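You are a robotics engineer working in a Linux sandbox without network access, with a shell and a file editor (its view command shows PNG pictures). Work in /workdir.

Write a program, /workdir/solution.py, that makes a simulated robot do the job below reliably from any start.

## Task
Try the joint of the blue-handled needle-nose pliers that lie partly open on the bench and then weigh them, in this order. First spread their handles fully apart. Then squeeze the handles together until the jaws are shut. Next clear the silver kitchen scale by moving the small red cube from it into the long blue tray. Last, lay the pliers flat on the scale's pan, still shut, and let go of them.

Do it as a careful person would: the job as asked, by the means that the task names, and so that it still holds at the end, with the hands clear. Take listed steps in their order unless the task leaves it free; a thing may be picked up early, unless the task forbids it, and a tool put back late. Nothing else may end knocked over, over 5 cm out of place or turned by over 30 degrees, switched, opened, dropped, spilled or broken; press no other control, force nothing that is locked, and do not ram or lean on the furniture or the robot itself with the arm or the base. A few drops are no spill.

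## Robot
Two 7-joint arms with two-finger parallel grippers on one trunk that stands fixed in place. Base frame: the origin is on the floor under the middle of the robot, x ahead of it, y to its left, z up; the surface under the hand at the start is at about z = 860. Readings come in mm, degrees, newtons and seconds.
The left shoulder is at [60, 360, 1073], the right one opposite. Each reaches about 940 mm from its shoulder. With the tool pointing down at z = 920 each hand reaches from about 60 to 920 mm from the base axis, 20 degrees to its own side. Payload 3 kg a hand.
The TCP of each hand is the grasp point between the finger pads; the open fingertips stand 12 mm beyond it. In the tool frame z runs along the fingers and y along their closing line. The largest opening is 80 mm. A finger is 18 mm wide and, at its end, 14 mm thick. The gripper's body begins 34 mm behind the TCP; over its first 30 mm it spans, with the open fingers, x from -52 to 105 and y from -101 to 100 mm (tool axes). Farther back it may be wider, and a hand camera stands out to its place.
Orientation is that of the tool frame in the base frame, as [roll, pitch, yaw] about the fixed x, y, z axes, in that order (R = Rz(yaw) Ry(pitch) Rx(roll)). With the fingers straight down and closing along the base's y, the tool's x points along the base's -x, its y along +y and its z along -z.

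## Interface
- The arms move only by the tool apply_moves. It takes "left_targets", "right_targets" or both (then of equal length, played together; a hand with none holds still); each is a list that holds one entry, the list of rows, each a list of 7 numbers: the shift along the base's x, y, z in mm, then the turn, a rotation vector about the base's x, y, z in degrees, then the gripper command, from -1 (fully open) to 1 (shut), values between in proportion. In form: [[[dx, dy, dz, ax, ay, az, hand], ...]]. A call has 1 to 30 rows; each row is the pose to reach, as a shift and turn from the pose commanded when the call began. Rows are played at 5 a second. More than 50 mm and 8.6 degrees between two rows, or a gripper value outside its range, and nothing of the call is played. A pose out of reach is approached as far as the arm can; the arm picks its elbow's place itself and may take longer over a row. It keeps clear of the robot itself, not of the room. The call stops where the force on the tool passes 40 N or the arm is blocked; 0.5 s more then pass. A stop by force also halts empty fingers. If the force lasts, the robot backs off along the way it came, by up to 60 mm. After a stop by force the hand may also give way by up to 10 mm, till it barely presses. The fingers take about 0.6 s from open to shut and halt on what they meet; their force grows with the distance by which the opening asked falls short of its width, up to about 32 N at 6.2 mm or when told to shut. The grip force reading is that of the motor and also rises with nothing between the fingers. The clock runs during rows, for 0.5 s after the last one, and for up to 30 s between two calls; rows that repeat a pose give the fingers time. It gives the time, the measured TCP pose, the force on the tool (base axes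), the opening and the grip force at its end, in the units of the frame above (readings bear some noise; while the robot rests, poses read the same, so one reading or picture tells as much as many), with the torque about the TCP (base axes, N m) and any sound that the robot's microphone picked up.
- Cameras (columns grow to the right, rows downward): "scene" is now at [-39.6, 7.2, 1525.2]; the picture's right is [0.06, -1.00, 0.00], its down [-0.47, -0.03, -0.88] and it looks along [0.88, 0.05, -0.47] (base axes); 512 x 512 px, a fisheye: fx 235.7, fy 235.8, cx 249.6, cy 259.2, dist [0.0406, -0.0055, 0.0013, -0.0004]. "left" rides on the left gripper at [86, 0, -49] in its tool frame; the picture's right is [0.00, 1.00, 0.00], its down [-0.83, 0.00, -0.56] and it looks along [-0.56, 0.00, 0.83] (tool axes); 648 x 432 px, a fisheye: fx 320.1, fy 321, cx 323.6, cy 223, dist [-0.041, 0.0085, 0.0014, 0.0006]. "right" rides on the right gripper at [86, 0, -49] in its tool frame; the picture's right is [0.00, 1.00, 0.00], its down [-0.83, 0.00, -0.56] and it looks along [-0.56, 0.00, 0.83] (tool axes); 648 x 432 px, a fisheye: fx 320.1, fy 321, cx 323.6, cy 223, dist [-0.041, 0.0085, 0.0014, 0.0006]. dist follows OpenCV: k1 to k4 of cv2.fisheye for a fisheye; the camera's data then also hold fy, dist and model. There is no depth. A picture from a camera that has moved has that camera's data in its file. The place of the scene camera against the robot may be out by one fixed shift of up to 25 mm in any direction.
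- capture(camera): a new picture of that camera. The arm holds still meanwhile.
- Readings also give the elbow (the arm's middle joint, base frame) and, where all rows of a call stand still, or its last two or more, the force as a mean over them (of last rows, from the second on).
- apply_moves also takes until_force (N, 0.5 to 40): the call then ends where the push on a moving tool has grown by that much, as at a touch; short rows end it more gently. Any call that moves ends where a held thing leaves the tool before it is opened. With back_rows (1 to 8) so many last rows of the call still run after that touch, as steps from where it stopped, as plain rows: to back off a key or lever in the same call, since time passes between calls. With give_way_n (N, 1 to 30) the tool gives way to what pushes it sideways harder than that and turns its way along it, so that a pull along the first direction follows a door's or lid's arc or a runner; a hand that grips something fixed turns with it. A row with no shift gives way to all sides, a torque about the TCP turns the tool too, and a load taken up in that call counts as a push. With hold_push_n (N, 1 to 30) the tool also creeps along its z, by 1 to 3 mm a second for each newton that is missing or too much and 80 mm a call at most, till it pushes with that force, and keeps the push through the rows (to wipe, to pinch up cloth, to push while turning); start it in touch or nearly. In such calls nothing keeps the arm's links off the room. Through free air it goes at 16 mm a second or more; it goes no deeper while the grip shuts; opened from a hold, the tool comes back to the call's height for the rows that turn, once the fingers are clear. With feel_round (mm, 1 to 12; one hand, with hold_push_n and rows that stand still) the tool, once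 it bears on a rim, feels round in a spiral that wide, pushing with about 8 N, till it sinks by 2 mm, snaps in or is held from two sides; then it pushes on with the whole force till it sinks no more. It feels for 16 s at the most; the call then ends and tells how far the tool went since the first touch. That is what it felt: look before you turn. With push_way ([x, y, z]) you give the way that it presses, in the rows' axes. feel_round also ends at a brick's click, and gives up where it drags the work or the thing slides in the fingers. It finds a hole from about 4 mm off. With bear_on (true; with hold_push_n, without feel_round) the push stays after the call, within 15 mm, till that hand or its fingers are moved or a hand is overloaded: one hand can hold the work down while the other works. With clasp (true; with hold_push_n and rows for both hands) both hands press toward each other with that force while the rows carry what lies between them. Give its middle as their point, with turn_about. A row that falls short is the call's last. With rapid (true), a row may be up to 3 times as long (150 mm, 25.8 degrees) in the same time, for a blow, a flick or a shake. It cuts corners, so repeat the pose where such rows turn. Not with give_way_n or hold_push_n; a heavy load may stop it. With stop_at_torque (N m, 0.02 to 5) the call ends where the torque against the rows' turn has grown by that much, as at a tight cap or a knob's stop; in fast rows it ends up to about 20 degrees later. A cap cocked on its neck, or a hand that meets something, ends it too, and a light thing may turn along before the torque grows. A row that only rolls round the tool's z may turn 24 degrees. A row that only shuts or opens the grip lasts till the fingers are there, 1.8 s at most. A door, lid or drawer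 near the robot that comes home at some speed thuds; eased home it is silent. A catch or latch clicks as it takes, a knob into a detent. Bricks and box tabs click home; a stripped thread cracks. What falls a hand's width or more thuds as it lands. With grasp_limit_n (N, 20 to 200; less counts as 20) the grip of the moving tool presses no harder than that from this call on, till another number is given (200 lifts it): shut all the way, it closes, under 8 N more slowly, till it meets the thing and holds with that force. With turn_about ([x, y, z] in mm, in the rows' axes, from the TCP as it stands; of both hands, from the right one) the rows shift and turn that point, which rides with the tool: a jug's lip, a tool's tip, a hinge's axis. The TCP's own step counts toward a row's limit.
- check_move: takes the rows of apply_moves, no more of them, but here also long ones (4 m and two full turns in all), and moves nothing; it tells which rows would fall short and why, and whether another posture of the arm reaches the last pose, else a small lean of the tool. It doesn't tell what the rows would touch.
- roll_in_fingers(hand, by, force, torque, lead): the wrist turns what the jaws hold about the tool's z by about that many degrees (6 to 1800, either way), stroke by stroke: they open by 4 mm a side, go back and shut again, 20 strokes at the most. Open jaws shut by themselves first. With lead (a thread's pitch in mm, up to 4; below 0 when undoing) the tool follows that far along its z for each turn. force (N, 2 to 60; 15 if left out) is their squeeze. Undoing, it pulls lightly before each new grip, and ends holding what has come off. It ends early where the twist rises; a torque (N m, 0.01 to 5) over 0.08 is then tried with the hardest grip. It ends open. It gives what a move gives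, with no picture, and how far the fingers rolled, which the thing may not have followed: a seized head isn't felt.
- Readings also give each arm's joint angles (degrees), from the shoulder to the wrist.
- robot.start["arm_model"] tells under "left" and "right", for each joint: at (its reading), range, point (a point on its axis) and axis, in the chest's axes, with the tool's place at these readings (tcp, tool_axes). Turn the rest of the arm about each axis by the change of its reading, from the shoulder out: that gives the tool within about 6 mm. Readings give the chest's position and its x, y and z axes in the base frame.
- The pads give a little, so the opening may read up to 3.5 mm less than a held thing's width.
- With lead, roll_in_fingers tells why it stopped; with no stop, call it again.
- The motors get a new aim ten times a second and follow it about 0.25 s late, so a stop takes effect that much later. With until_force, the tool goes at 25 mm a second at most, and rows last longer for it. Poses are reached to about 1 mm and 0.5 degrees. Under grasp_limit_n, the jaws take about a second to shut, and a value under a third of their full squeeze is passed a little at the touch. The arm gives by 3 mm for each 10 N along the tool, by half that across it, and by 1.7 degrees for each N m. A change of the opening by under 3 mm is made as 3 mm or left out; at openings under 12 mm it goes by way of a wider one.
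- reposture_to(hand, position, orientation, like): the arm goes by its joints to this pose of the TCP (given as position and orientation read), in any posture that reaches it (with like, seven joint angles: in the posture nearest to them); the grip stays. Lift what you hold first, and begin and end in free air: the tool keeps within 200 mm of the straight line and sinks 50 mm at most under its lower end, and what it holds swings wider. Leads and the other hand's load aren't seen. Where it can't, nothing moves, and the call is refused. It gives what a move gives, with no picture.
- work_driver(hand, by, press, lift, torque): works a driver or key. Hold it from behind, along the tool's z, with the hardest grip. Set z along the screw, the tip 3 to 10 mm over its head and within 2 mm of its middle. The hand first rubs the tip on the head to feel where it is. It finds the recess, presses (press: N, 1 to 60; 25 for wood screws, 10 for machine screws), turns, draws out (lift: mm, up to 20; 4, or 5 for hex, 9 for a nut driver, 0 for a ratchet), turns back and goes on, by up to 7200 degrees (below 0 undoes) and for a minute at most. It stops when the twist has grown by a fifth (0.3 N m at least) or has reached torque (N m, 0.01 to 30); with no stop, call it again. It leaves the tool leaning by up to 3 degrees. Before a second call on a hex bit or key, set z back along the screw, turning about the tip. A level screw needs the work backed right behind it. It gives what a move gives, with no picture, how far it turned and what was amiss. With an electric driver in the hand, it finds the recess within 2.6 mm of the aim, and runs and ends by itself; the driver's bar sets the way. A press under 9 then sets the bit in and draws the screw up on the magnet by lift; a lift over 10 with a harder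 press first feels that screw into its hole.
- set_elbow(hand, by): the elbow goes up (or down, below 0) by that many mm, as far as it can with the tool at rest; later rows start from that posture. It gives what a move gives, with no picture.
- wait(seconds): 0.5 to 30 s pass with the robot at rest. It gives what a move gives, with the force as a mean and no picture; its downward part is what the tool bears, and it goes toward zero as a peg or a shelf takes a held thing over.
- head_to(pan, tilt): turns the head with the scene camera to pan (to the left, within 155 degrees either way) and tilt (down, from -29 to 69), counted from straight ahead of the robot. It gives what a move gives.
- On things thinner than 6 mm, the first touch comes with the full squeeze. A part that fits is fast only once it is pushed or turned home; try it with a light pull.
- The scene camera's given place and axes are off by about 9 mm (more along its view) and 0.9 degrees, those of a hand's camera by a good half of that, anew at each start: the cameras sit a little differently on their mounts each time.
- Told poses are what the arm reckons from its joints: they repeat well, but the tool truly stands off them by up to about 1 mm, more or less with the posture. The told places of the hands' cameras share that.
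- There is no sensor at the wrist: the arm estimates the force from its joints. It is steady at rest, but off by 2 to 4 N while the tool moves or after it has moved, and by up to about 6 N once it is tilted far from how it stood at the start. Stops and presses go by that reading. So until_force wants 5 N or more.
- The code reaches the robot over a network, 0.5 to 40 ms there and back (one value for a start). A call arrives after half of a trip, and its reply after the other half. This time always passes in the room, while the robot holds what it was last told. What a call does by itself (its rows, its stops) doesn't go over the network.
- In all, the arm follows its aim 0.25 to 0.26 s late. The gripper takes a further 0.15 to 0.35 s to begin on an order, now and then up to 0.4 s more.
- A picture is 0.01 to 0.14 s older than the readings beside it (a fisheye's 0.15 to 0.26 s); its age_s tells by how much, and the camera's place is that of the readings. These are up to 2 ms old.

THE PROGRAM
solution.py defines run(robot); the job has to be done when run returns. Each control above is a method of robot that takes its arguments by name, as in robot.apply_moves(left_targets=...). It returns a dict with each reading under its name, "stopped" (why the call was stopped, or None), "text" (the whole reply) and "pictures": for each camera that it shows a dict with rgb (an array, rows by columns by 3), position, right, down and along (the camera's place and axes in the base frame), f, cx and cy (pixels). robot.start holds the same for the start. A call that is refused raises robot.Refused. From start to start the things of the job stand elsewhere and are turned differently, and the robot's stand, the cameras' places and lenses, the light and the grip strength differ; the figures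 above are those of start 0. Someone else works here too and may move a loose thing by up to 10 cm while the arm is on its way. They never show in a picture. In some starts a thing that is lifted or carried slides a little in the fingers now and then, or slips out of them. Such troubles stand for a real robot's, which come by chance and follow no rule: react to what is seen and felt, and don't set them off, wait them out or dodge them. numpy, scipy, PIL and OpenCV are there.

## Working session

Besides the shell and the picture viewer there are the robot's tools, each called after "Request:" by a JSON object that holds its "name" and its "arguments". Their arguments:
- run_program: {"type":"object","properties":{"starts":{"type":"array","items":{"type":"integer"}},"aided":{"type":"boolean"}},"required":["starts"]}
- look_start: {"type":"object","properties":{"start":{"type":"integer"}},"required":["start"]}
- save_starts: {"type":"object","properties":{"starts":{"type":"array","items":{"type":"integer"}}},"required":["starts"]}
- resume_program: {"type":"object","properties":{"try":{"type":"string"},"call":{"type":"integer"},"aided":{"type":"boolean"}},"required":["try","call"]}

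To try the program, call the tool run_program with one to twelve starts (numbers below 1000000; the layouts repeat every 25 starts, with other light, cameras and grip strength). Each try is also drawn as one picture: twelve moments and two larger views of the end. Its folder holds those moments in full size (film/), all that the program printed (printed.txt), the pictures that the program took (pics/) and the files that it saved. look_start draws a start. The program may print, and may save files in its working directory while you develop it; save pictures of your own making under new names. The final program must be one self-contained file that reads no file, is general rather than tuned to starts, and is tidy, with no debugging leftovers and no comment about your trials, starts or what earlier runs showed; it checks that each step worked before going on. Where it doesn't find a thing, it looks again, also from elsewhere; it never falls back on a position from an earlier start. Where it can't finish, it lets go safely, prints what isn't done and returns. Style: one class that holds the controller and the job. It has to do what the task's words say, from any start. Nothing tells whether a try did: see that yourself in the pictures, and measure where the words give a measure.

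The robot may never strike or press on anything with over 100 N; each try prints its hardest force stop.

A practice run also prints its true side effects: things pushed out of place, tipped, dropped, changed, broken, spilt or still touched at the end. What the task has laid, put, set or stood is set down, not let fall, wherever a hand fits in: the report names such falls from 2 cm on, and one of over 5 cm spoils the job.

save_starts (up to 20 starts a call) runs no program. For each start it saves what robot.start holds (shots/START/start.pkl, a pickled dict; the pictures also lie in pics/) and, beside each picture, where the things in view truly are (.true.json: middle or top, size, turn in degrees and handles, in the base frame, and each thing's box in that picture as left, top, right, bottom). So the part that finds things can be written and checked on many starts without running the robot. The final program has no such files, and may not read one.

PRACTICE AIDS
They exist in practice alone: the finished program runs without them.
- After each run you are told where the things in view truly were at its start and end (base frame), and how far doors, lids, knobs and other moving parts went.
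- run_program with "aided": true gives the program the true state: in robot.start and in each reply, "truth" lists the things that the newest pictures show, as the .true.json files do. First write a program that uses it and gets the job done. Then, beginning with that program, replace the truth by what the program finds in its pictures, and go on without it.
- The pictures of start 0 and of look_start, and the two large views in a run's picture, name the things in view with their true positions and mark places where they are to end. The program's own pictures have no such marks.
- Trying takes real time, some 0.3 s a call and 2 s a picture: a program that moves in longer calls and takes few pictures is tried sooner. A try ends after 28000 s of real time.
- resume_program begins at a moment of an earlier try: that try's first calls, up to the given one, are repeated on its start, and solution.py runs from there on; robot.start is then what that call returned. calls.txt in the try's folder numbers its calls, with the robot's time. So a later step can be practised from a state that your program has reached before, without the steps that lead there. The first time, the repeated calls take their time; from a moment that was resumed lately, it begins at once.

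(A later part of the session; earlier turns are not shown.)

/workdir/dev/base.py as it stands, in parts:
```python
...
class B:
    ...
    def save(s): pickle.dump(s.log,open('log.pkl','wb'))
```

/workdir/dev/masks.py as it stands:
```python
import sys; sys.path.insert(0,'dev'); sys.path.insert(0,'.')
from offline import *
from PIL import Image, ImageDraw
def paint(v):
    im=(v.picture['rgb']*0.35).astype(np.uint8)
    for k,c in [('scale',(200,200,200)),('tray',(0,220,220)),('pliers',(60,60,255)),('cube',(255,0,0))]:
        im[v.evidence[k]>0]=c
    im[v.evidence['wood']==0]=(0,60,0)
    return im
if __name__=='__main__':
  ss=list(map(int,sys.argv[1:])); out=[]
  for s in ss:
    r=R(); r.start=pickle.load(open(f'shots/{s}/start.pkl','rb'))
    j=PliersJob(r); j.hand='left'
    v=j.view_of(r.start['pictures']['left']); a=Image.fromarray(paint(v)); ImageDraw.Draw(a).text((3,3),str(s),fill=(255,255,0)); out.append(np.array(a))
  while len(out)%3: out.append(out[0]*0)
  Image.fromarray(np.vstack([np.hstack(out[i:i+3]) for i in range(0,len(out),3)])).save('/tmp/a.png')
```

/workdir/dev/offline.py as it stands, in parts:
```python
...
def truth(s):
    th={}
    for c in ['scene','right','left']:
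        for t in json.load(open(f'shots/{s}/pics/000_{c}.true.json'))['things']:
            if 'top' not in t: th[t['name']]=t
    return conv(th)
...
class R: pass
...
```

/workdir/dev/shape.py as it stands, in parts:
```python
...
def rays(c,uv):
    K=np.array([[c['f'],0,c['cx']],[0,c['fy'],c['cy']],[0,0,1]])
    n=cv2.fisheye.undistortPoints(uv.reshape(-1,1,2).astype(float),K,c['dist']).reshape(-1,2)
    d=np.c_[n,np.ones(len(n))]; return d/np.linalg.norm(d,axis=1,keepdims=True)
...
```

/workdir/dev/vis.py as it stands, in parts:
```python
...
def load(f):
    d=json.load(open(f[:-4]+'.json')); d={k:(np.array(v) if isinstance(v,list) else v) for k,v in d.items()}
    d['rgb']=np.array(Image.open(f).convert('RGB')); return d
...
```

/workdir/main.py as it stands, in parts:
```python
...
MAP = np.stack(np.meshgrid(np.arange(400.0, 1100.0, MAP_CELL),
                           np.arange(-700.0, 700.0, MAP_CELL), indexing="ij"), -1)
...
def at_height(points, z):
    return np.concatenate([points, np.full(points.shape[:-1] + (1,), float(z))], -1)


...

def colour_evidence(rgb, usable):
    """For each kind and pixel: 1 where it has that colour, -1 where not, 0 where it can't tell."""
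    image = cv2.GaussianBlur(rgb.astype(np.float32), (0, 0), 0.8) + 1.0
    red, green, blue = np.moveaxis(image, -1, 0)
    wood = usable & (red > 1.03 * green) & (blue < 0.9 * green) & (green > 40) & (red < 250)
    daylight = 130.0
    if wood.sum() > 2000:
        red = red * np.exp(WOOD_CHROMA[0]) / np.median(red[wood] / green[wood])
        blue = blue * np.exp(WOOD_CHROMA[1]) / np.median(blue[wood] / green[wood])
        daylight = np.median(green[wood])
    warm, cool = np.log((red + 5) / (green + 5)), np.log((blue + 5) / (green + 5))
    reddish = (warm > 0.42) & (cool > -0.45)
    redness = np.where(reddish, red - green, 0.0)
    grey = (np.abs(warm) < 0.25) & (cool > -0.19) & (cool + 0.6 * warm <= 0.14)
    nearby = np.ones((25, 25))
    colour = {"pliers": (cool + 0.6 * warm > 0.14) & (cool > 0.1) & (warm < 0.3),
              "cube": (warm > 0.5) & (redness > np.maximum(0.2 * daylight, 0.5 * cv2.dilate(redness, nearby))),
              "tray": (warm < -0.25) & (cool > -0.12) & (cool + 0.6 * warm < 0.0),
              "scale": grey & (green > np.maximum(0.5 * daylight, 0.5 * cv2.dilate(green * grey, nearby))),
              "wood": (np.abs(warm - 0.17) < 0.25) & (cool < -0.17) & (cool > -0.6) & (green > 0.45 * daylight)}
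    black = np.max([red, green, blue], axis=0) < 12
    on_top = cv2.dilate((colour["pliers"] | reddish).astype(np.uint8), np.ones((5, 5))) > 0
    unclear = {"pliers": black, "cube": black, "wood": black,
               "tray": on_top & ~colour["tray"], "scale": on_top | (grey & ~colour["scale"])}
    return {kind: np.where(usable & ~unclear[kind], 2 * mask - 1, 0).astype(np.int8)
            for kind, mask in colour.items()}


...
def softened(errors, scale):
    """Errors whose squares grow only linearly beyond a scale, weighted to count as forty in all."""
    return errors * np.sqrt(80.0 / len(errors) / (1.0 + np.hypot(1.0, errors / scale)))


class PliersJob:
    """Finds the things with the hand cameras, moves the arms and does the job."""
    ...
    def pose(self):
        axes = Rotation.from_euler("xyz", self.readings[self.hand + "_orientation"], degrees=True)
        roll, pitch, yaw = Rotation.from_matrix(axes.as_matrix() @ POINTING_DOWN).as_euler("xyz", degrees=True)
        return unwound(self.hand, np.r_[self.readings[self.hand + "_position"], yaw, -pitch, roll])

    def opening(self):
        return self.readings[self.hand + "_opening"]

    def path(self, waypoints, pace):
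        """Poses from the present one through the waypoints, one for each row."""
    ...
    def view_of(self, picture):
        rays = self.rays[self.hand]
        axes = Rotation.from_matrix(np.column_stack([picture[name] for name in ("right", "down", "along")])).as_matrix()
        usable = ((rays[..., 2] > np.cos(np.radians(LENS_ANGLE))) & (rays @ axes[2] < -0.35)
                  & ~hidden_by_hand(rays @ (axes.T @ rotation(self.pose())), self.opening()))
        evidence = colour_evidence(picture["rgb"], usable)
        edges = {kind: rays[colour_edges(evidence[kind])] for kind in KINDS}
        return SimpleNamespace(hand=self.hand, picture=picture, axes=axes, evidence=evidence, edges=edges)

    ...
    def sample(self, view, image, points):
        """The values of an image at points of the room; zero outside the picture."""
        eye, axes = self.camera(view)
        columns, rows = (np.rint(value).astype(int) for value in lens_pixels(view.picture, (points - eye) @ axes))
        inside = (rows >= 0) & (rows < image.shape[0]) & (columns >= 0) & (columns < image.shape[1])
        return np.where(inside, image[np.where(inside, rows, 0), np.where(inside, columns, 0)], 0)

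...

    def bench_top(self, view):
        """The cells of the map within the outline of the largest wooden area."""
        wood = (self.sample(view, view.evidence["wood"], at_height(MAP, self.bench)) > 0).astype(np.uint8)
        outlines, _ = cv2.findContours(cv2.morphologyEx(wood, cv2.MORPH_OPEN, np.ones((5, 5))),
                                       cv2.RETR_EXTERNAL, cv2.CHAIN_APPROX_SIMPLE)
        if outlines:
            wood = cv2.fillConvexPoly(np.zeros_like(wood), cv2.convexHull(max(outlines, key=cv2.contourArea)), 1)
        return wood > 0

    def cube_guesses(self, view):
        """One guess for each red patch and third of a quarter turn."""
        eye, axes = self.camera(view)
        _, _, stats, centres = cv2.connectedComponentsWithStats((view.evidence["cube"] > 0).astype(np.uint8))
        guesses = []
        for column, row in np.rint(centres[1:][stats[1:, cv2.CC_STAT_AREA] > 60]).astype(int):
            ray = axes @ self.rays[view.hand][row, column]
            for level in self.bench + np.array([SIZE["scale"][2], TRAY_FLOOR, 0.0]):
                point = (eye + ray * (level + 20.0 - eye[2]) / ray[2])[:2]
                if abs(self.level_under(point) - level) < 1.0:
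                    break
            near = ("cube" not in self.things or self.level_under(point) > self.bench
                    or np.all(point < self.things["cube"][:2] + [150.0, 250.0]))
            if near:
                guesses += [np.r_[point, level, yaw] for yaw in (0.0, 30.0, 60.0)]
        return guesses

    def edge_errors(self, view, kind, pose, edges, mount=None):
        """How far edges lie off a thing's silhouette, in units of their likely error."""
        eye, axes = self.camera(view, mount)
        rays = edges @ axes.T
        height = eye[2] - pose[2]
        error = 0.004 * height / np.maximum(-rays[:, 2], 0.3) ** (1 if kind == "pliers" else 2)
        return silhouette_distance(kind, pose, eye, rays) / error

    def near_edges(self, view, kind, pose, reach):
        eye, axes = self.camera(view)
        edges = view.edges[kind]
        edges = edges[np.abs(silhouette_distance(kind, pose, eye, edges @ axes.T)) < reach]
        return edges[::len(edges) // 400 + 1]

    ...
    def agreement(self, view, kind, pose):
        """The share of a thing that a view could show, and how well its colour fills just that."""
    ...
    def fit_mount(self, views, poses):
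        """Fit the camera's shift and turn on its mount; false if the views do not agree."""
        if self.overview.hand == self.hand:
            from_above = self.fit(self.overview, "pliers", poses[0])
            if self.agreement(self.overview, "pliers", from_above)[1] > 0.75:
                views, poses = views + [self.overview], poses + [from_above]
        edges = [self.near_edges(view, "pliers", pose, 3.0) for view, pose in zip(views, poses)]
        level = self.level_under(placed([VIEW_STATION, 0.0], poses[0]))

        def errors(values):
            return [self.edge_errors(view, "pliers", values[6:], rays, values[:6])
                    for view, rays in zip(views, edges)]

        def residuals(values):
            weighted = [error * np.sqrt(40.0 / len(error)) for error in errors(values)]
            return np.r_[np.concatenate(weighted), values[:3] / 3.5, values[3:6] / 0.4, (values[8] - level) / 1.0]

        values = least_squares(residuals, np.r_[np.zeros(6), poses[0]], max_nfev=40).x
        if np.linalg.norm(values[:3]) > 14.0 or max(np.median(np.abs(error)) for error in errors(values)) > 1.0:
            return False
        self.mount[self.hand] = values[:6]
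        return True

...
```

```bash
cd /workdir; cat > /tmp/t.py <<'E'
import sys; sys.path.insert(0,'dev'); sys.path.insert(0,'.')
from masks import *
np.set_printoptions(precision=2)
def rescale(rays,k,du=0,dv=0):
    r=np.hypot(rays[:,0],rays[:,1]); th=np.arctan2(r,rays[:,2])*k
    return np.column_stack([rays[:,0]/r*np.sin(th),rays[:,1]/r*np.sin(th),np.cos(th)])
for s in range(20):
    r=R(); r.start=pickle.load(open(f'shots/{s}/start.pkl','rb')); T=truth(s)
    j=PliersJob(r); j.hand='left'
    v=j.view_of(r.start['pictures']['left'])
    E={}
    for k in KINDS:
        j.things=dict(T); f=j.fit(v,k,T[k]); E[k]=j.near_edges(v,k,f,3.0)
    o=[]
    for usef in (0,1):
        def res(x): return np.r_[np.concatenate([softened(j.edge_errors(v,k,T[k],rescale(E[k],1+usef*x[6]/100),x[:6]),1.0) for k in KINDS if len(E[k])>10]),x[:3]/8,x[3:6]/1,x[6]/5]
        q=least_squares(res,np.zeros(7)); o.append(f'{q.x} {2*q.cost:.1f}')
    p=r.start['pictures']['left']
    print(s,p['f'],*o,sep='  |  ')
E
python3 /tmp/t.py
```

```text
0  |  320.1  |  [ 3.12  3.97 -2.54 -0.33 -0.77  0.46  0.  ] 39.2  |  [-3.84  5.66  8.27 -0.07  0.29  0.46  3.12] 30.8
1  |  320.1  |  [ 4.52 -3.59 14.33 -0.59  0.28  0.23  0.  ] 28.2  |  [ 5.14 -3.67 13.58 -0.6   0.2   0.23 -0.19] 28.2
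2  |  320.1  |  [-0.43 -2.27 -4.92  0.07  0.33  0.16  0.  ] 27.0  |  [-4.62 -1.43  1.49  0.2   0.91  0.22  1.71] 24.9
3  |  320.1  |  [ 4.23 -1.88  4.57 -0.24 -0.32 -0.15  0.  ] 43.0  |  [-1.12 -1.44 13.87 -0.2   0.38 -0.08  2.3 ] 39.4
4  |  320.1  |  [ 3.28 -5.47  2.61 -0.49  0.19  0.75  0.  ] 33.1  |  [ 2.41 -5.32  3.64 -0.47  0.32  0.76  0.3 ] 33.0
5  |  320.1  |  [ 3.93 -7.18 -4.35 -0.99 -0.27  0.11  0.  ] 16.0  |  [ 1.64 -6.46 -1.8  -0.89  0.02  0.12  0.71] 15.6
6  |  320.1  |  [ 4.81 -2.23 -2.68  0.04 -0.72 -0.27  0.  ] 22.1  |  [ 0.1  -1.59  3.91  0.19 -0.   -0.24  1.99] 19.3
7  |  320.1  |  [ 0.48 -8.27  8.63 -0.82  0.   -0.21  0.  ] 25.2  |  [ 0.21 -8.21  8.97 -0.81  0.04 -0.21  0.1 ] 25.2
8  |  320.1  |  [ 2.75 -4.1   2.73  0.36 -0.75  0.77  0.  ] 25.8  |  [ 0.71 -2.99  6.39  0.52 -0.5   0.77  0.87] 25.3
9  |  320.1  |  [ 5.65  3.49 11.44  0.04 -0.2   0.17  0.  ] 57.2  |  [ 0.54  2.8  18.98 -0.09  0.52  0.3   2.13] 53.8
10  |  320.1  |  [ 0.53  2.15 11.06 -0.33  0.09 -0.63  0.  ] 23.6  |  [-0.46  2.39 12.49 -0.29  0.23 -0.63  0.4 ] 23.5
11  |  320.1  |  [ 5.72 -3.73  2.17 -0.58 -0.23  0.25  0.  ] 26.9  |  [ 2.33 -2.61  6.57 -0.41  0.26  0.27  1.29] 25.7
12  |  320.1  |  [  5.74 -14.5    1.69  -0.69  -0.48   0.37   0.  ] 22.6  |  [  2.92 -13.58   5.38  -0.57  -0.15   0.36   0.9 ] 21.8
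13  |  320.1  |  [ 6.23  3.52 -6.7  -0.53 -0.17 -1.12  0.  ] 38.6  |  [ 1.38  4.28  6.48 -0.47  0.46 -0.94  2.89] 31.5
14  |  320.1  |  [ 0.71 -3.54 -2.49 -0.98  0.17  0.43  0.  ] 50.7  |  [ 2.26 -3.25 -5.56 -0.93 -0.06  0.42 -0.85] 50.4
15  |  320.1  |  [  6.94  -5.44 -16.64  -0.5   -0.1   -0.5    0.  ] 21.0  |  [-0.14 -5.38 -6.07 -0.45  0.91 -0.57  2.81] 15.2
16  |  320.1  |  [ 2.44  4.03 -1.4  -0.33 -0.32 -0.35  0.  ] 24.5  |  [-0.4   4.65  1.66 -0.23  0.12 -0.33  0.99] 23.7
17  |  320.1  |  [ 9.73  7.48  0.56  0.14 -0.12  0.66  0.  ] 31.9  |  [6.68 8.45 5.97 0.26 0.24 0.65 1.19] 30.8
18  |  320.1  |  [ 7.6   3.62  8.19 -1.   -2.82  0.57  0.  ] 88.9  |  [ 3.78  3.04 12.77 -1.1  -2.25  0.59  1.47] 87.5
19  |  320.1  |  [ 0.73 -2.99 -3.62 -0.88 -0.54  0.92  0.  ] 90.0  |  [ 3.93 -1.54 -9.6  -0.68 -1.    0.99 -1.56] 88.5
```

```bash
cd /workdir; python3 dev/masks.py 1 5 9 13 18 19
```

```text
(no output)
```

View /tmp/a.png

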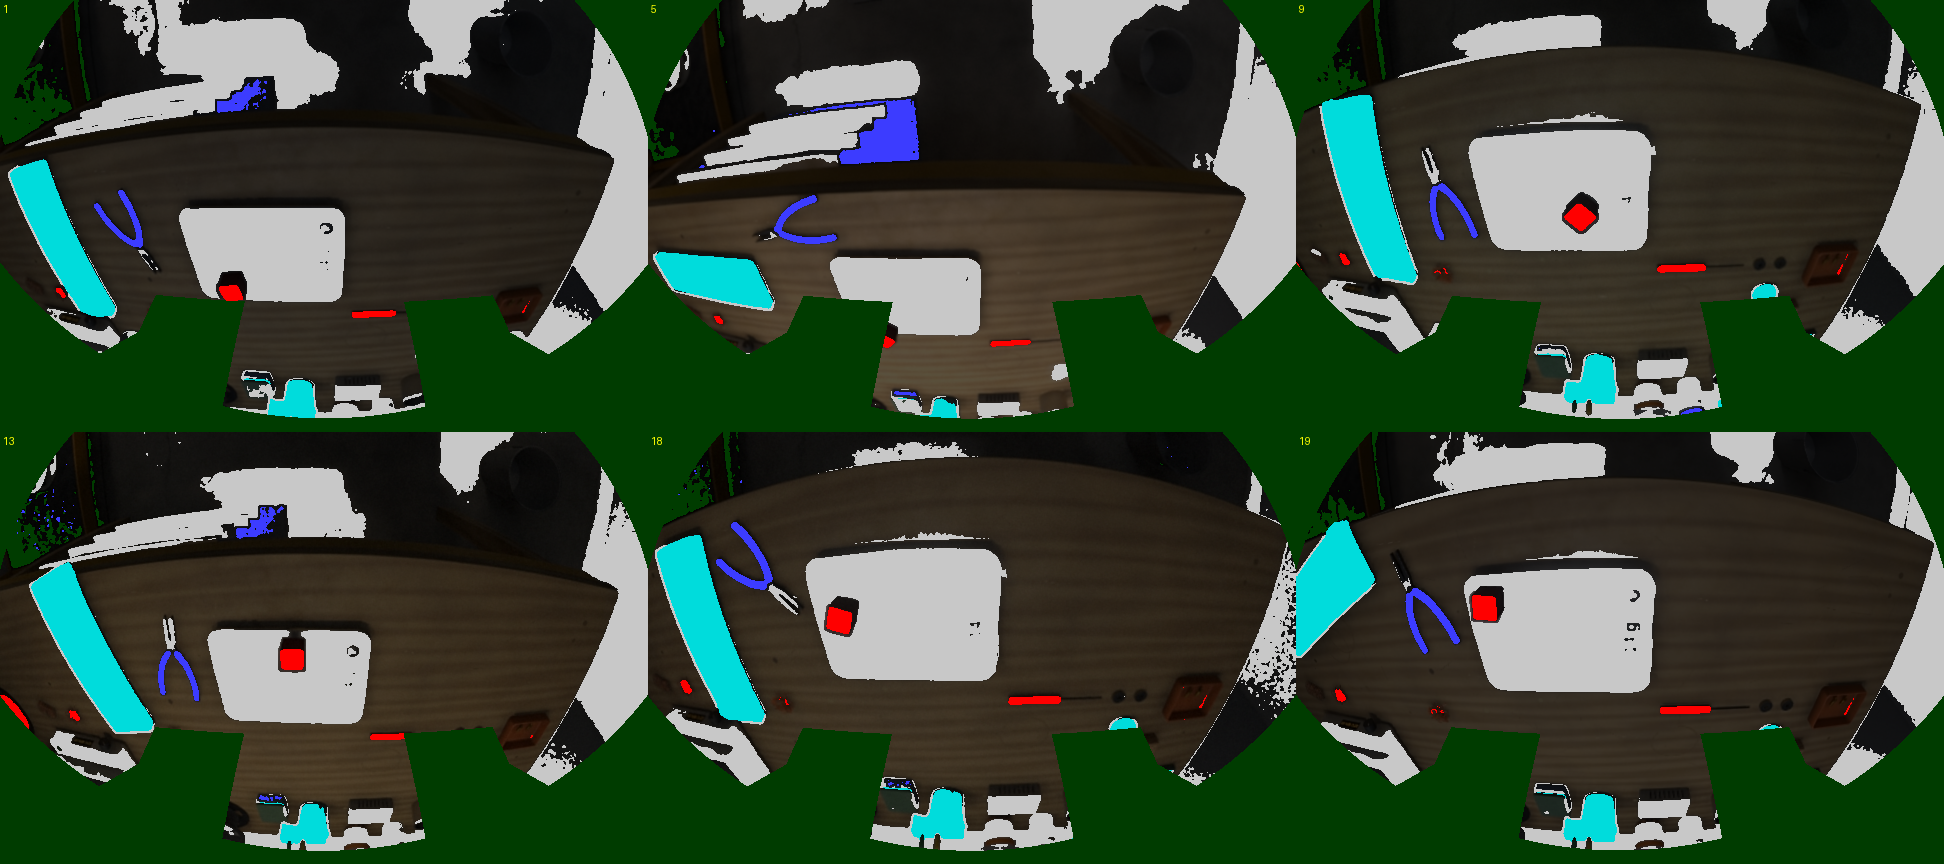

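```bash
cd /workdir; python3 - <<'E'
s=open('main.py').read()
def rep(a,b):
    global s
    assert s.count(a)==1,(s.count(a),a)
    s=s.replace(a,b)
def between(a,b,new):
    global s
    i=s.index(a); j=s.index(b,i); s=s[:i]+new+s[j:]
rep('def colour_evidence(rgb, usable):','def colour_evidence(rgb, usable, pixels_per_mm):')
rep('''    nearby = np.ones((25, 25))
''','''    nearby, sliver = (np.ones((2 * int(radius * pixels_per_mm) + 1,) * 2) for radius in (12.0, 6.0))
    silver = grey & (green > np.maximum(0.5 * daylight, 0.5 * cv2.dilate(green * grey, nearby)))
''')
rep('''grey & (green > np.maximum(0.5 * daylight, 0.5 * cv2.dilate(green * grey, nearby))),
              "wood"''','''cv2.morphologyEx(silver.astype(np.uint8), cv2.MORPH_OPEN, sliver) > 0,
              "wood"''')
rep('colour_evidence(picture["rgb"], usable)','colour_evidence(picture["rgb"], usable, picture["f"] / (picture["position"][2] - self.bench))')
rep('if np.linalg.norm(values[:3]) > 14.0','if np.linalg.norm(values[:3]) > 30.0')
rep('values[:3] / 3.5, values[3:6] / 0.4','values[:3] / 6.0, values[3:6] / 0.5')
open('main.py','w').write(s)
E
cat > /tmp/t.py <<'E'
import sys; sys.path.insert(0,'dev'); sys.path.insert(0,'.')
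from masks import *
out=[]
for s in (1,2,9,10,17,19):
    r=R(); r.start=pickle.load(open(f'shots/{s}/start.pkl','rb')); T=truth(s)
    j=PliersJob(r); j.hand='left'
    v=j.view_of(r.start['pictures']['left'])
    im=v.picture['rgb'].copy(); im[v.evidence['wood']<=0]//=4; out.append(im)
Image.fromarray(np.vstack([np.hstack(out[i:i+3]) for i in range(0,6,3)])).save('/tmp/a.png')
E
python3 /tmp/t.py
```

```text
(no output)
```

View /tmp/a.png

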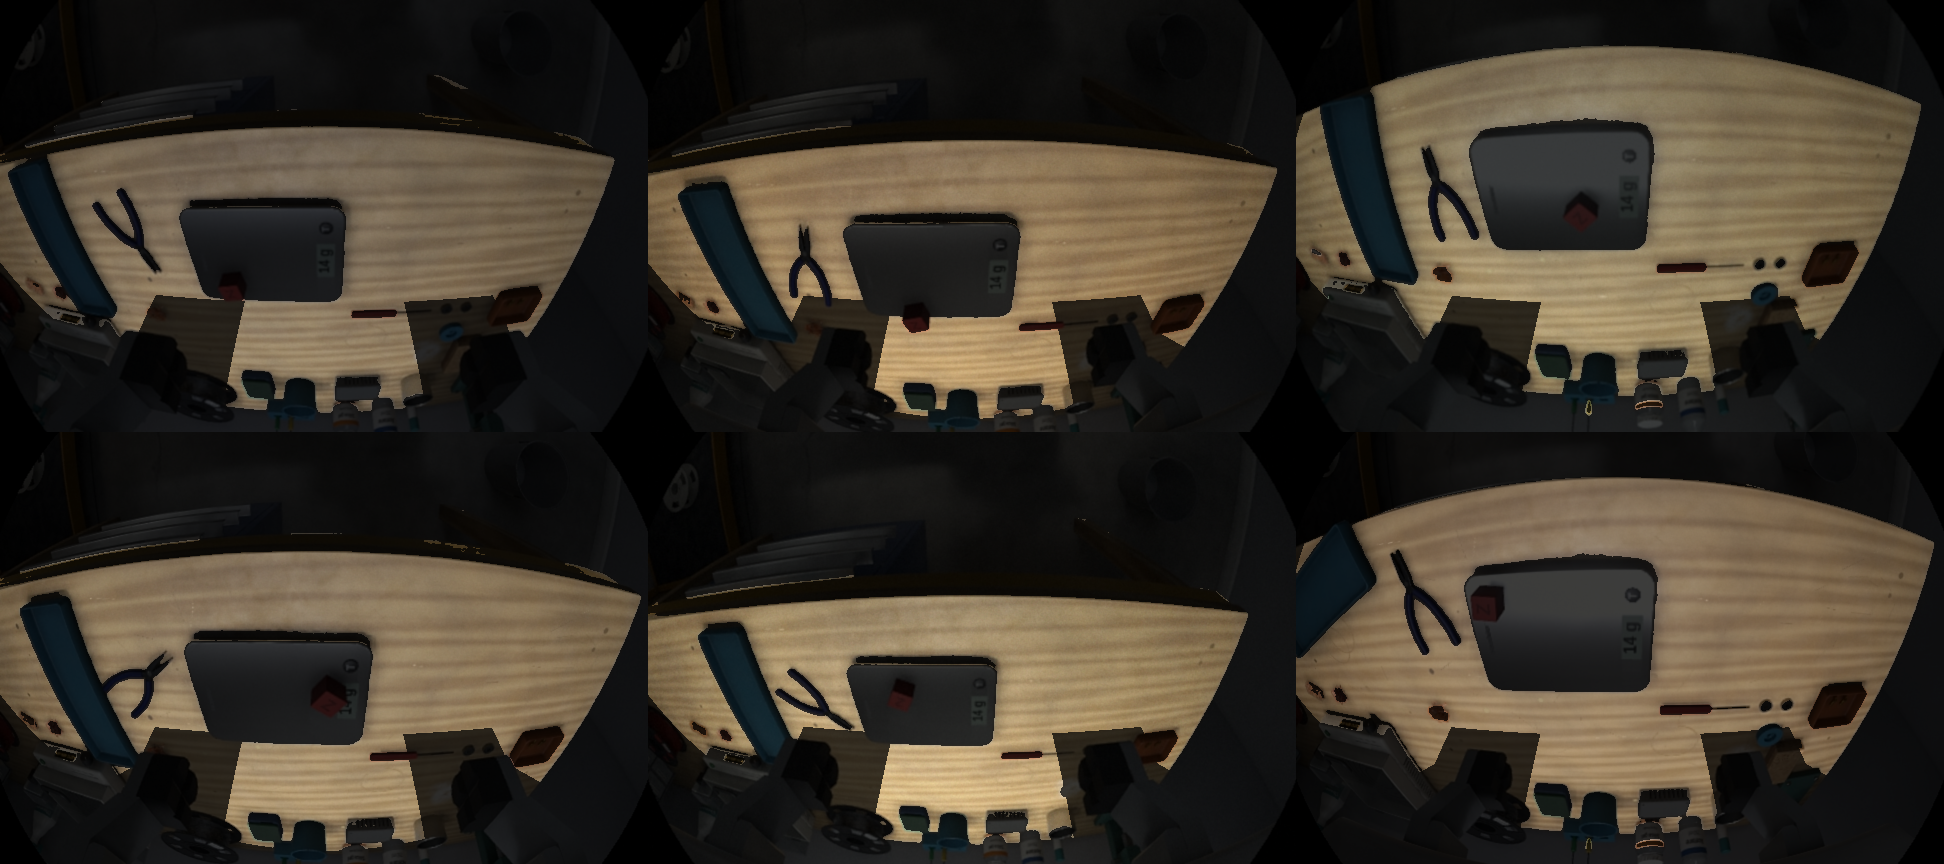

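```bash
cd /workdir; python3 - <<'E'
s=open('main.py').read()
def between(a,b,new):
    global s
    i=s.index(a); j=s.index(b,i); s=s[:i]+new+s[j:]
between('    def bench_top','    def cube_guesses','''    def bench_top(self, view):
        """The cells of the map within the outline of the wood that a view shows."""
        wood = (self.sample(view, view.evidence["wood"], at_height(MAP, self.bench)) > 0).astype(np.uint8)
        cells = cv2.findNonZero(cv2.morphologyEx(wood, cv2.MORPH_OPEN, np.ones((7, 7))))
        return (wood if cells is None else cv2.fillConvexPoly(np.zeros_like(wood), cv2.convexHull(cells), 1)) > 0

''')
open('main.py','w').write(s)
E
python3 dev/offline.py | cut -c1-200
cat > dev/wrap.py <<'E'


# ---- development wrapper
import pickle, time, traceback
np.set_printoptions(precision=1, suppress=True, linewidth=200)
class Spy:
    def __init__(s, robot):
        s._r = robot; s.start = robot.start; s.Refused = robot.Refused; s.n = 0; s.T = {}; s.raw = {}; s.log = []; s.note(robot.start)
    def note(s, rep):
        for t in rep.get('truth') or []:
            if 'top' not in t: s.raw[t['name']] = t
        th = s.raw
        try:
            h = th['pliers handle']
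            s.T['pliers'] = np.r_[h['pivot'][:2], h['pivot'][2]-5, th['needle-nose pliers']['yaw']-h['now']/2, h['now']]
            for k, n, o in [('scale', 'kitchen scale', -90), ('tray', 'parts tray', 0), ('cube', 'test cube', 0)]:
                s.T[k] = np.r_[th[n]['centre'][:2], th[n]['foot_top_z'][0], th[n]['yaw']+o]
        except KeyError: pass
    def __getattr__(s, name):
        f = getattr(s._r, name)
        def g(**kw):
            rep = f(**kw); s.n += 1; s.note(rep)
            if name == 'apply_moves':
                h = 'left' if 'left_targets' in kw else 'right'
                s.log.append(f"   #{s.n} t{rep['time']} {len(kw[h+'_targets'][0])}r {rep[h+'_position']} {rep[h+'_orientation']} F{rep[h+'_contact_force']} op{rep[h+'_opening']} gf{rep[h+'_grip_force']} {rep['stopped'] or ''} {rep.get('sound') or ''} P{s.T.get('pliers')} C{s.T.get('cube')}")
                if rep['stopped'] or rep.get('sound'): print('  !', s.n, str(rep['stopped'])[:70], rep.get('sound') or '')
            if name == 'check_move' and any('short' in k for k in rep): s.log.append('   check ' + rep['text'][:200])
            return rep
        return g
def err(k, a, b):
    d = a-b; p = {'tray': 180, 'cube': 90}.get(k, 360); d[3] = (d[3]+p/2) % p-p/2; return d
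class Dev(PliersJob):
    views = []
    def capture(s):
        v = super().capture(); s.views.append(dict(picture=v.picture, hand=s.hand, pose=s.pose(), opening=s.opening(), T=dict(s.robot.T), things={k: p.copy() for k, p in s.things.items()}, mount=s.mount[s.hand].copy(), bench=s.bench, n=s.robot.n)); return v
    def locate(s, view, kind, search=False):
        r = super().locate(view, kind, search)
        T = s.robot.T.get(kind)
        s.robot.log.append(f"  locate {kind} search={search} -> {r} " + (f"{s.things[kind]} err {err(kind, s.things[kind], T) if T is not None else ''} %.2f/%.2f" % s.agreement(view, kind, s.things[kind]) if kind in s.things else ''))
        return r
    def best_plan(s, planner):
        t = time.time(); p = super().best_plan(planner)
        s.robot.log.append(f"  plan {planner.__name__} {time.time()-t:.1f}s " + (f"cost {p.cost:.1f} grasp {p.grasp} op {p.opening:.0f} w {p.width} goal {p.goal} rel {p.release}" if p else 'NONE')); return p
    def fit_mount(s, views, poses):
        r = super().fit_mount(views, poses); s.robot.log.append(f"  mount {r} {np.round(s.mount[s.hand], 2).tolist()}"); return r
def traced(name):
    def f(s, *a, **k):
        s.robot.log.append(f"> {name} {[x for x in a if isinstance(x, str)]}")
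        r = getattr(PliersJob, name)(s, *a, **k)
        if name in STEPS:
            s.robot.log.append(f"< {name} {r}"); print(' ', name, r, 't', s.readings.get('time'), 'call', s.robot.n, s.robot.T.get('pliers', ''))
        return r
    return f
STEPS = ['spread_handles', 'squeeze_handles', 'clear_scale', 'weigh_pliers', 'check_result', 'move_pliers_aside', 'back_off']
for n in STEPS + ['survey', 'look_at', 'take', 'transfer', 'land', 'release', 'let_go']: setattr(Dev, n, traced(n))
def run(robot):
    spy = Spy(robot); job = Dev(spy)
    try: job.run()
    except Exception: print(traceback.format_exc()[-900:])
    open('trace.txt', 'w').write('\n'.join(spy.log)); pickle.dump(job.views, open('views.pkl', 'wb'))
E
cat main.py dev/wrap.py > solution.py
```

```text
0 scale [-10.4   2.5   0.   -0.1] 0.90/0.99 | tray [-3.1 17.7  0.   0.2] 1.00/0.98 | pliers [-4.8  5.4 -0.6 -0.5 -0.6] 1.00/0.99 | cube [-8.6  2.6  0.  -1.4] 1.00/1.00 1.2s
1 scale NO 0.91/0.88 | tray [ -5.5 -27.6   0.   -0.3] 1.00/0.94 | pliers [ -0.1 -19.6   0.1   0.4   2.4] 1.00/1.00 | cube [ 27.5 -19.4 -18.   -0.1] 1.00/1.00 1.2s
2 scale [ 2.4 -1.4  0.   0.1] 0.92/1.00 | tray [ 7.  -0.6  0.  -0.1] 0.97/1.00 | pliers [ 7.1 -1.8 -0.3 -1.1  0.5] 0.92/0.99 | cube [ 2.7  0.   0.  -0.3] 1.00/1.00 1.2s
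3 scale [ 0.  -1.6  0.   0.3] 0.95/1.00 | tray [-2.2 -0.6  0.   0.2] 1.00/1.00 | pliers [ 1.6 -5.  -0.5 -0.1  0.9] 1.00/1.00 | cube [ 0.7 -2.2  0.  -1.6] 1.00/1.00 1.3s
4 scale [ 6.6 -8.1  0.   0.8] 0.91/1.00 | tray [  6.3 -16.8   0.   -0.3] 0.91/1.00 | pliers [  7.1 -14.3  -0.1   0.6   1.8] 1.00/1.00 | cube [ 5.2 -6.7  0.   1.3] 1.00/1.00 1.2s
5 scale [-5.3 -0.8  0.   1.1] 0.81/0.99 | tray [-6.4 14.6  0.   0.6] 1.00/1.00 | pliers [ 2.8  0.5 -0.6  1.1 -0.6] 1.00/1.00 | cube NO 0.56/0.76 1.1s
6 scale [ 2.5  0.4  0.  -0.2] 0.88/1.00 | tray [ 0.4 10.   0.  -0.7] 0.97/0.99 | pliers [ 3.5  1.1 -0.6 -0.1 -0. ] 1.00/0.99 | cube [ 3.2 -0.6  0.   0.2] 1.00/1.00 1.1s
7 scale [ 5.3 -1.3  0.   0. ] 0.91/1.00 | tray [-5.2 -4.2  0.   0.2] 0.99/0.97 | pliers [ 1.7 -8.2 -0.   0.3  1.6] 1.00/0.99 | cube [ 6.  -1.3  0.   0.5] 1.00/1.00 1.1s
8 scale [14.6  4.3  0.   1.2] 0.87/1.00 | tray [ 7.7 -1.6  0.  -0.6] 0.82/1.00 | pliers [14.2 -1.5 -0.1  0.3  1. ] 1.00/1.00 | cube [12.3  4.   0.  -2.9] 1.00/1.00 1.1s
9 scale [-2.9 -7.2  0.   1.3] 0.94/0.98 | tray [ -4.3 -11.1   0.   -0. ] 1.00/1.00 | pliers [ -1.8 -10.7  -0.3  -0.5   1.6] 1.00/1.00 | cube [-4.  -4.4  0.  -1. ] 1.00/1.00 1.2s
10 scale [-3.3 -2.8  0.  -0. ] 0.88/1.00 | tray [-9.7 -6.9  0.  -0.5] 1.00/1.00 | pliers [-6.1 -8.6 -0.  -0.5  1.4] 1.00/1.00 | cube [-3.2 -1.2  0.   0.3] 1.00/1.00 1.2s
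11 scale [-0.4 -3.8  0.   0.6] 0.88/1.00 | tray [-2.  -4.3  0.  -0. ] 1.00/0.99 | pliers [ 3.2 -8.7 -0.5 -0.6  0.2] 1.00/1.00 | cube [ 0.8 -4.2  0.  -0.1] 1.00/1.00 1.2s
12 scale [13.9  0.7  0.   1. ] 0.90/1.00 | tray [ 6.5 -5.   0.   2.9] 0.98/0.92 | pliers [16.1 -6.9 -0.2 -0.1  0.9] 1.00/1.00 | cube [14.7 -1.6  0.   6.3] 1.00/1.00 1.1s
13 scale [-15.8  -6.    0.   -1.6] 0.93/0.95 | tray [-10.3  20.1   0.   -0.1] 0.99/0.97 | pliers [-11.2   1.8  -0.4  -0.9  -0.8] 1.00/0.98 | cube [-10.1  -3.    0.    1.1] 1.00/1.00 1.2s
14 scale [-4.4 -1.   0.   0.3] 0.94/1.00 | tray [-1.8  8.   0.   0.3] 0.81/1.00 | pliers [ 1.7 -3.9 -0.6  0.6 -0.3] 1.00/1.00 | cube [-0.5 -0.9  0.   0.5] 1.00/1.00 1.1s
15 scale [-5.4 -0.2  0.  -0.4] 0.93/0.93 | tray [ 2.6 15.3  0.  -0. ] 1.00/0.98 | pliers [ 1.6  2.3 -0.4 -0.8 -1. ] 1.00/0.97 | cube [-3.6 -5.9  0.   1.3] 1.00/1.00 1.1s
16 scale [-10.9  -0.3   0.   -2.3] 0.87/0.99 | tray [-13.2  15.4   0.   -1.1] 1.00/0.99 | pliers [-8.4  2.2 -0.7 -1.5 -0.2] 1.00/1.00 | cube [-10.8   4.    0.   -0.4] 1.00/1.00 1.1s
17 scale [-7.7 -7.   0.   0.1] 0.89/1.00 | tray [-7.9 -5.4  0.  -0.3] 0.96/0.95 | pliers [-4.1 -9.4 -0.4  0.2  0.6] 1.00/1.00 | cube [-7.7 -7.   0.   2.4] 1.00/1.00 1.1s
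18 scale [-12.3   9.2   0.   -0.5] 0.90/0.99 | tray [-0.8 31.4  0.   1. ] 1.00/0.96 | pliers [-4.3 11.4 -0.6  0.1 -1.2] 1.00/1.00 | cube [-7.2  9.8  0.   1.2] 1.00/1.00 1.2s
19 scale [-3.5  2.8  0.  -0.2] 0.89/0.98 | tray [ 4.3 12.   0.   0.1] 0.72/0.99 | pliers [ 4.9  4.8 -0.4  0.2 -0.8] 1.00/0.98 | cube [ 2.8  3.6  0.  -1.1] 1.00/1.00 1.3s
```

Request:
{"name": "run_program", "arguments": {"starts": [0], "aided": true}}

```text
start 0: the program ran to its end; ended at 121 s after 79 calls; force stops 0; side effects: none; picture: runs/005_start0/film.png
truly, at the start (base frame, mm): pliers handle middle [715.0, 46.0, 865.0], turned to 11.6 degrees (shut 0.0, open 30.0); test cube middle [712.0, 270.0, 893.0], turned 34.0 degrees; parts tray top [720.0, -115.0, 863.0], turned 180.0 degrees; needle-nose pliers middle [736.0, 21.0, 865.0], turned -152.0 degrees; kitchen scale pan top [700.0, 212.0, 878.0], turned 180.0 degrees; kitchen scale tare button middle [645.0, 316.0, 879.0], slid to -0.0 (shut 0.0, open 2.0); kitchen scale middle [700.0, 230.0, 869.0], turned 180.0 degrees; parts tray middle [720.0, -115.0, 872.0], turned 180.0 degrees; failed print middle [830.0, -281.0, 871.0], turned 180.0 degrees; dryer dial middle [891.0, -200.0, 887.0], turned to -50.0 degrees (shut -50.0, open 50.0); hex driver middle [829.0, 430.0, 866.0], turned 180.0 degrees; fresh desiccant sachet middle [830.0, -390.0, 868.0]; failed print middle [850.0, 0.0, 871.0], turned 180.0 degrees; dryer start button middle [919.0, -370.0, 912.0], slid to -0.0 (shut 0.0, open 3.0); exhaust switch middle [637.0, -629.0, 1174.0], turned to -12.0 degrees (shut -12.0, open 12.0)
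truly, at the end (base frame, mm): pliers handle middle [685.0, 216.0, 883.0], turned to 0.0 degrees (shut 0.0, open 30.0); test cube middle [689.0, -112.0, 879.0], turned 34.0 degrees; parts tray top [720.0, -115.0, 863.0], turned 180.0 degrees; needle-nose pliers middle [710.0, 206.0, 883.0], turned -135.0 degrees; kitchen scale pan top [700.0, 212.0, 878.0], turned 180.0 degrees; meter dial middle [464.0, -755.0, 1038.0], turned to 0.0 degrees (shut -60.0, open 60.0); parts tray middle [720.0, -115.0, 872.0], turned 180.0 degrees; multimeter middle [464.0, -776.0, 1022.0], turned 178.0 degrees; failed print middle [850.0, 0.0, 871.0], turned 180.0 degrees; plain carton middle [479.0, -767.0, 971.0], turned -140.0 degrees; kitchen scale middle [700.0, 230.0, 869.0], turned 180.0 degrees; stickered carton middle [448.0, -747.0, 929.0], turned -173.0 degrees; plastic case middle [522.0, -735.0, 878.0], turned -168.0 degrees; dryer dial middle [891.0, -200.0, 887.0], turned to -50.0 degrees (shut -50.0, open 50.0); kitchen scale tare button middle [645.0, 316.0, 879.0], slid to -0.0 (shut 0.0, open 2.0)
truly, parts that move: pliers handle turns from 0 (shut) to 30 (open) degrees: 11.6 at the start, 0 to 30 on the way, 0 at the end; kitchen scale tare button slides from 0 (shut) to 2 (open) mm: -0 at the start, -0 to -0 on the way, -0 at the end; dryer dial turns from -50 (shut) to 50 (open) degrees: -50 at the start, -50 to -50 on the way, -50 at the end; dryer start button slides from 0 (shut) to 3 (open) mm: -0 at the start, -0 to -0 on the way, -0 at the end; exhaust switch turns from -12 (shut) to 12 (open) degrees: -12 at the start, -12 to -12 on the way, -12 at the end; top tool cabinet drawer slides from 0 (shut) to 375 (open) mm: 0 at the start, 0 to 0 on the way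, 0 at the end; meter dial turns from -60 (shut) to 60 (open) degrees: 0 at the start, 0 to 0 on the way, 0 at the end
  ! 13 stopped in row 19 (left hand): the force on the tool changed by as muc 
  ! 14 stopped in row 3 (left hand): the force on the tool changed by as much 
  spread_handles True t 32.4 call 21 [ 755.   45.  860. -157.   30.]
Done: spread the handles fully apart
  ! 28 stopped in row 11 (left hand): the held thing left the tool; the comma 
  squeeze_handles False t 50.1 call 31 [ 732.   34.  860. -157.    0.]
  squeeze_handles True t 66.7 call 46 [ 732.   34.  860. -157.   -0.]
Done: squeeze the handles shut
  clear_scale True t 96.3 call 62 [ 732.   34.  860. -157.   -0.]
Done: move the cube into the tray
  ! 73 stopped in row 5 (left hand): the force on the tool changed by as much 
  weigh_pliers True t 118.5 call 77 [ 726.  237.  878. -135.    0.]
Done: lay the shut pliers on the pan
  check_result True t 121.2 call 79 [ 726.  237.  878. -135.    0.]
Done: leave the cube in the tray and the pliers on the pan
```

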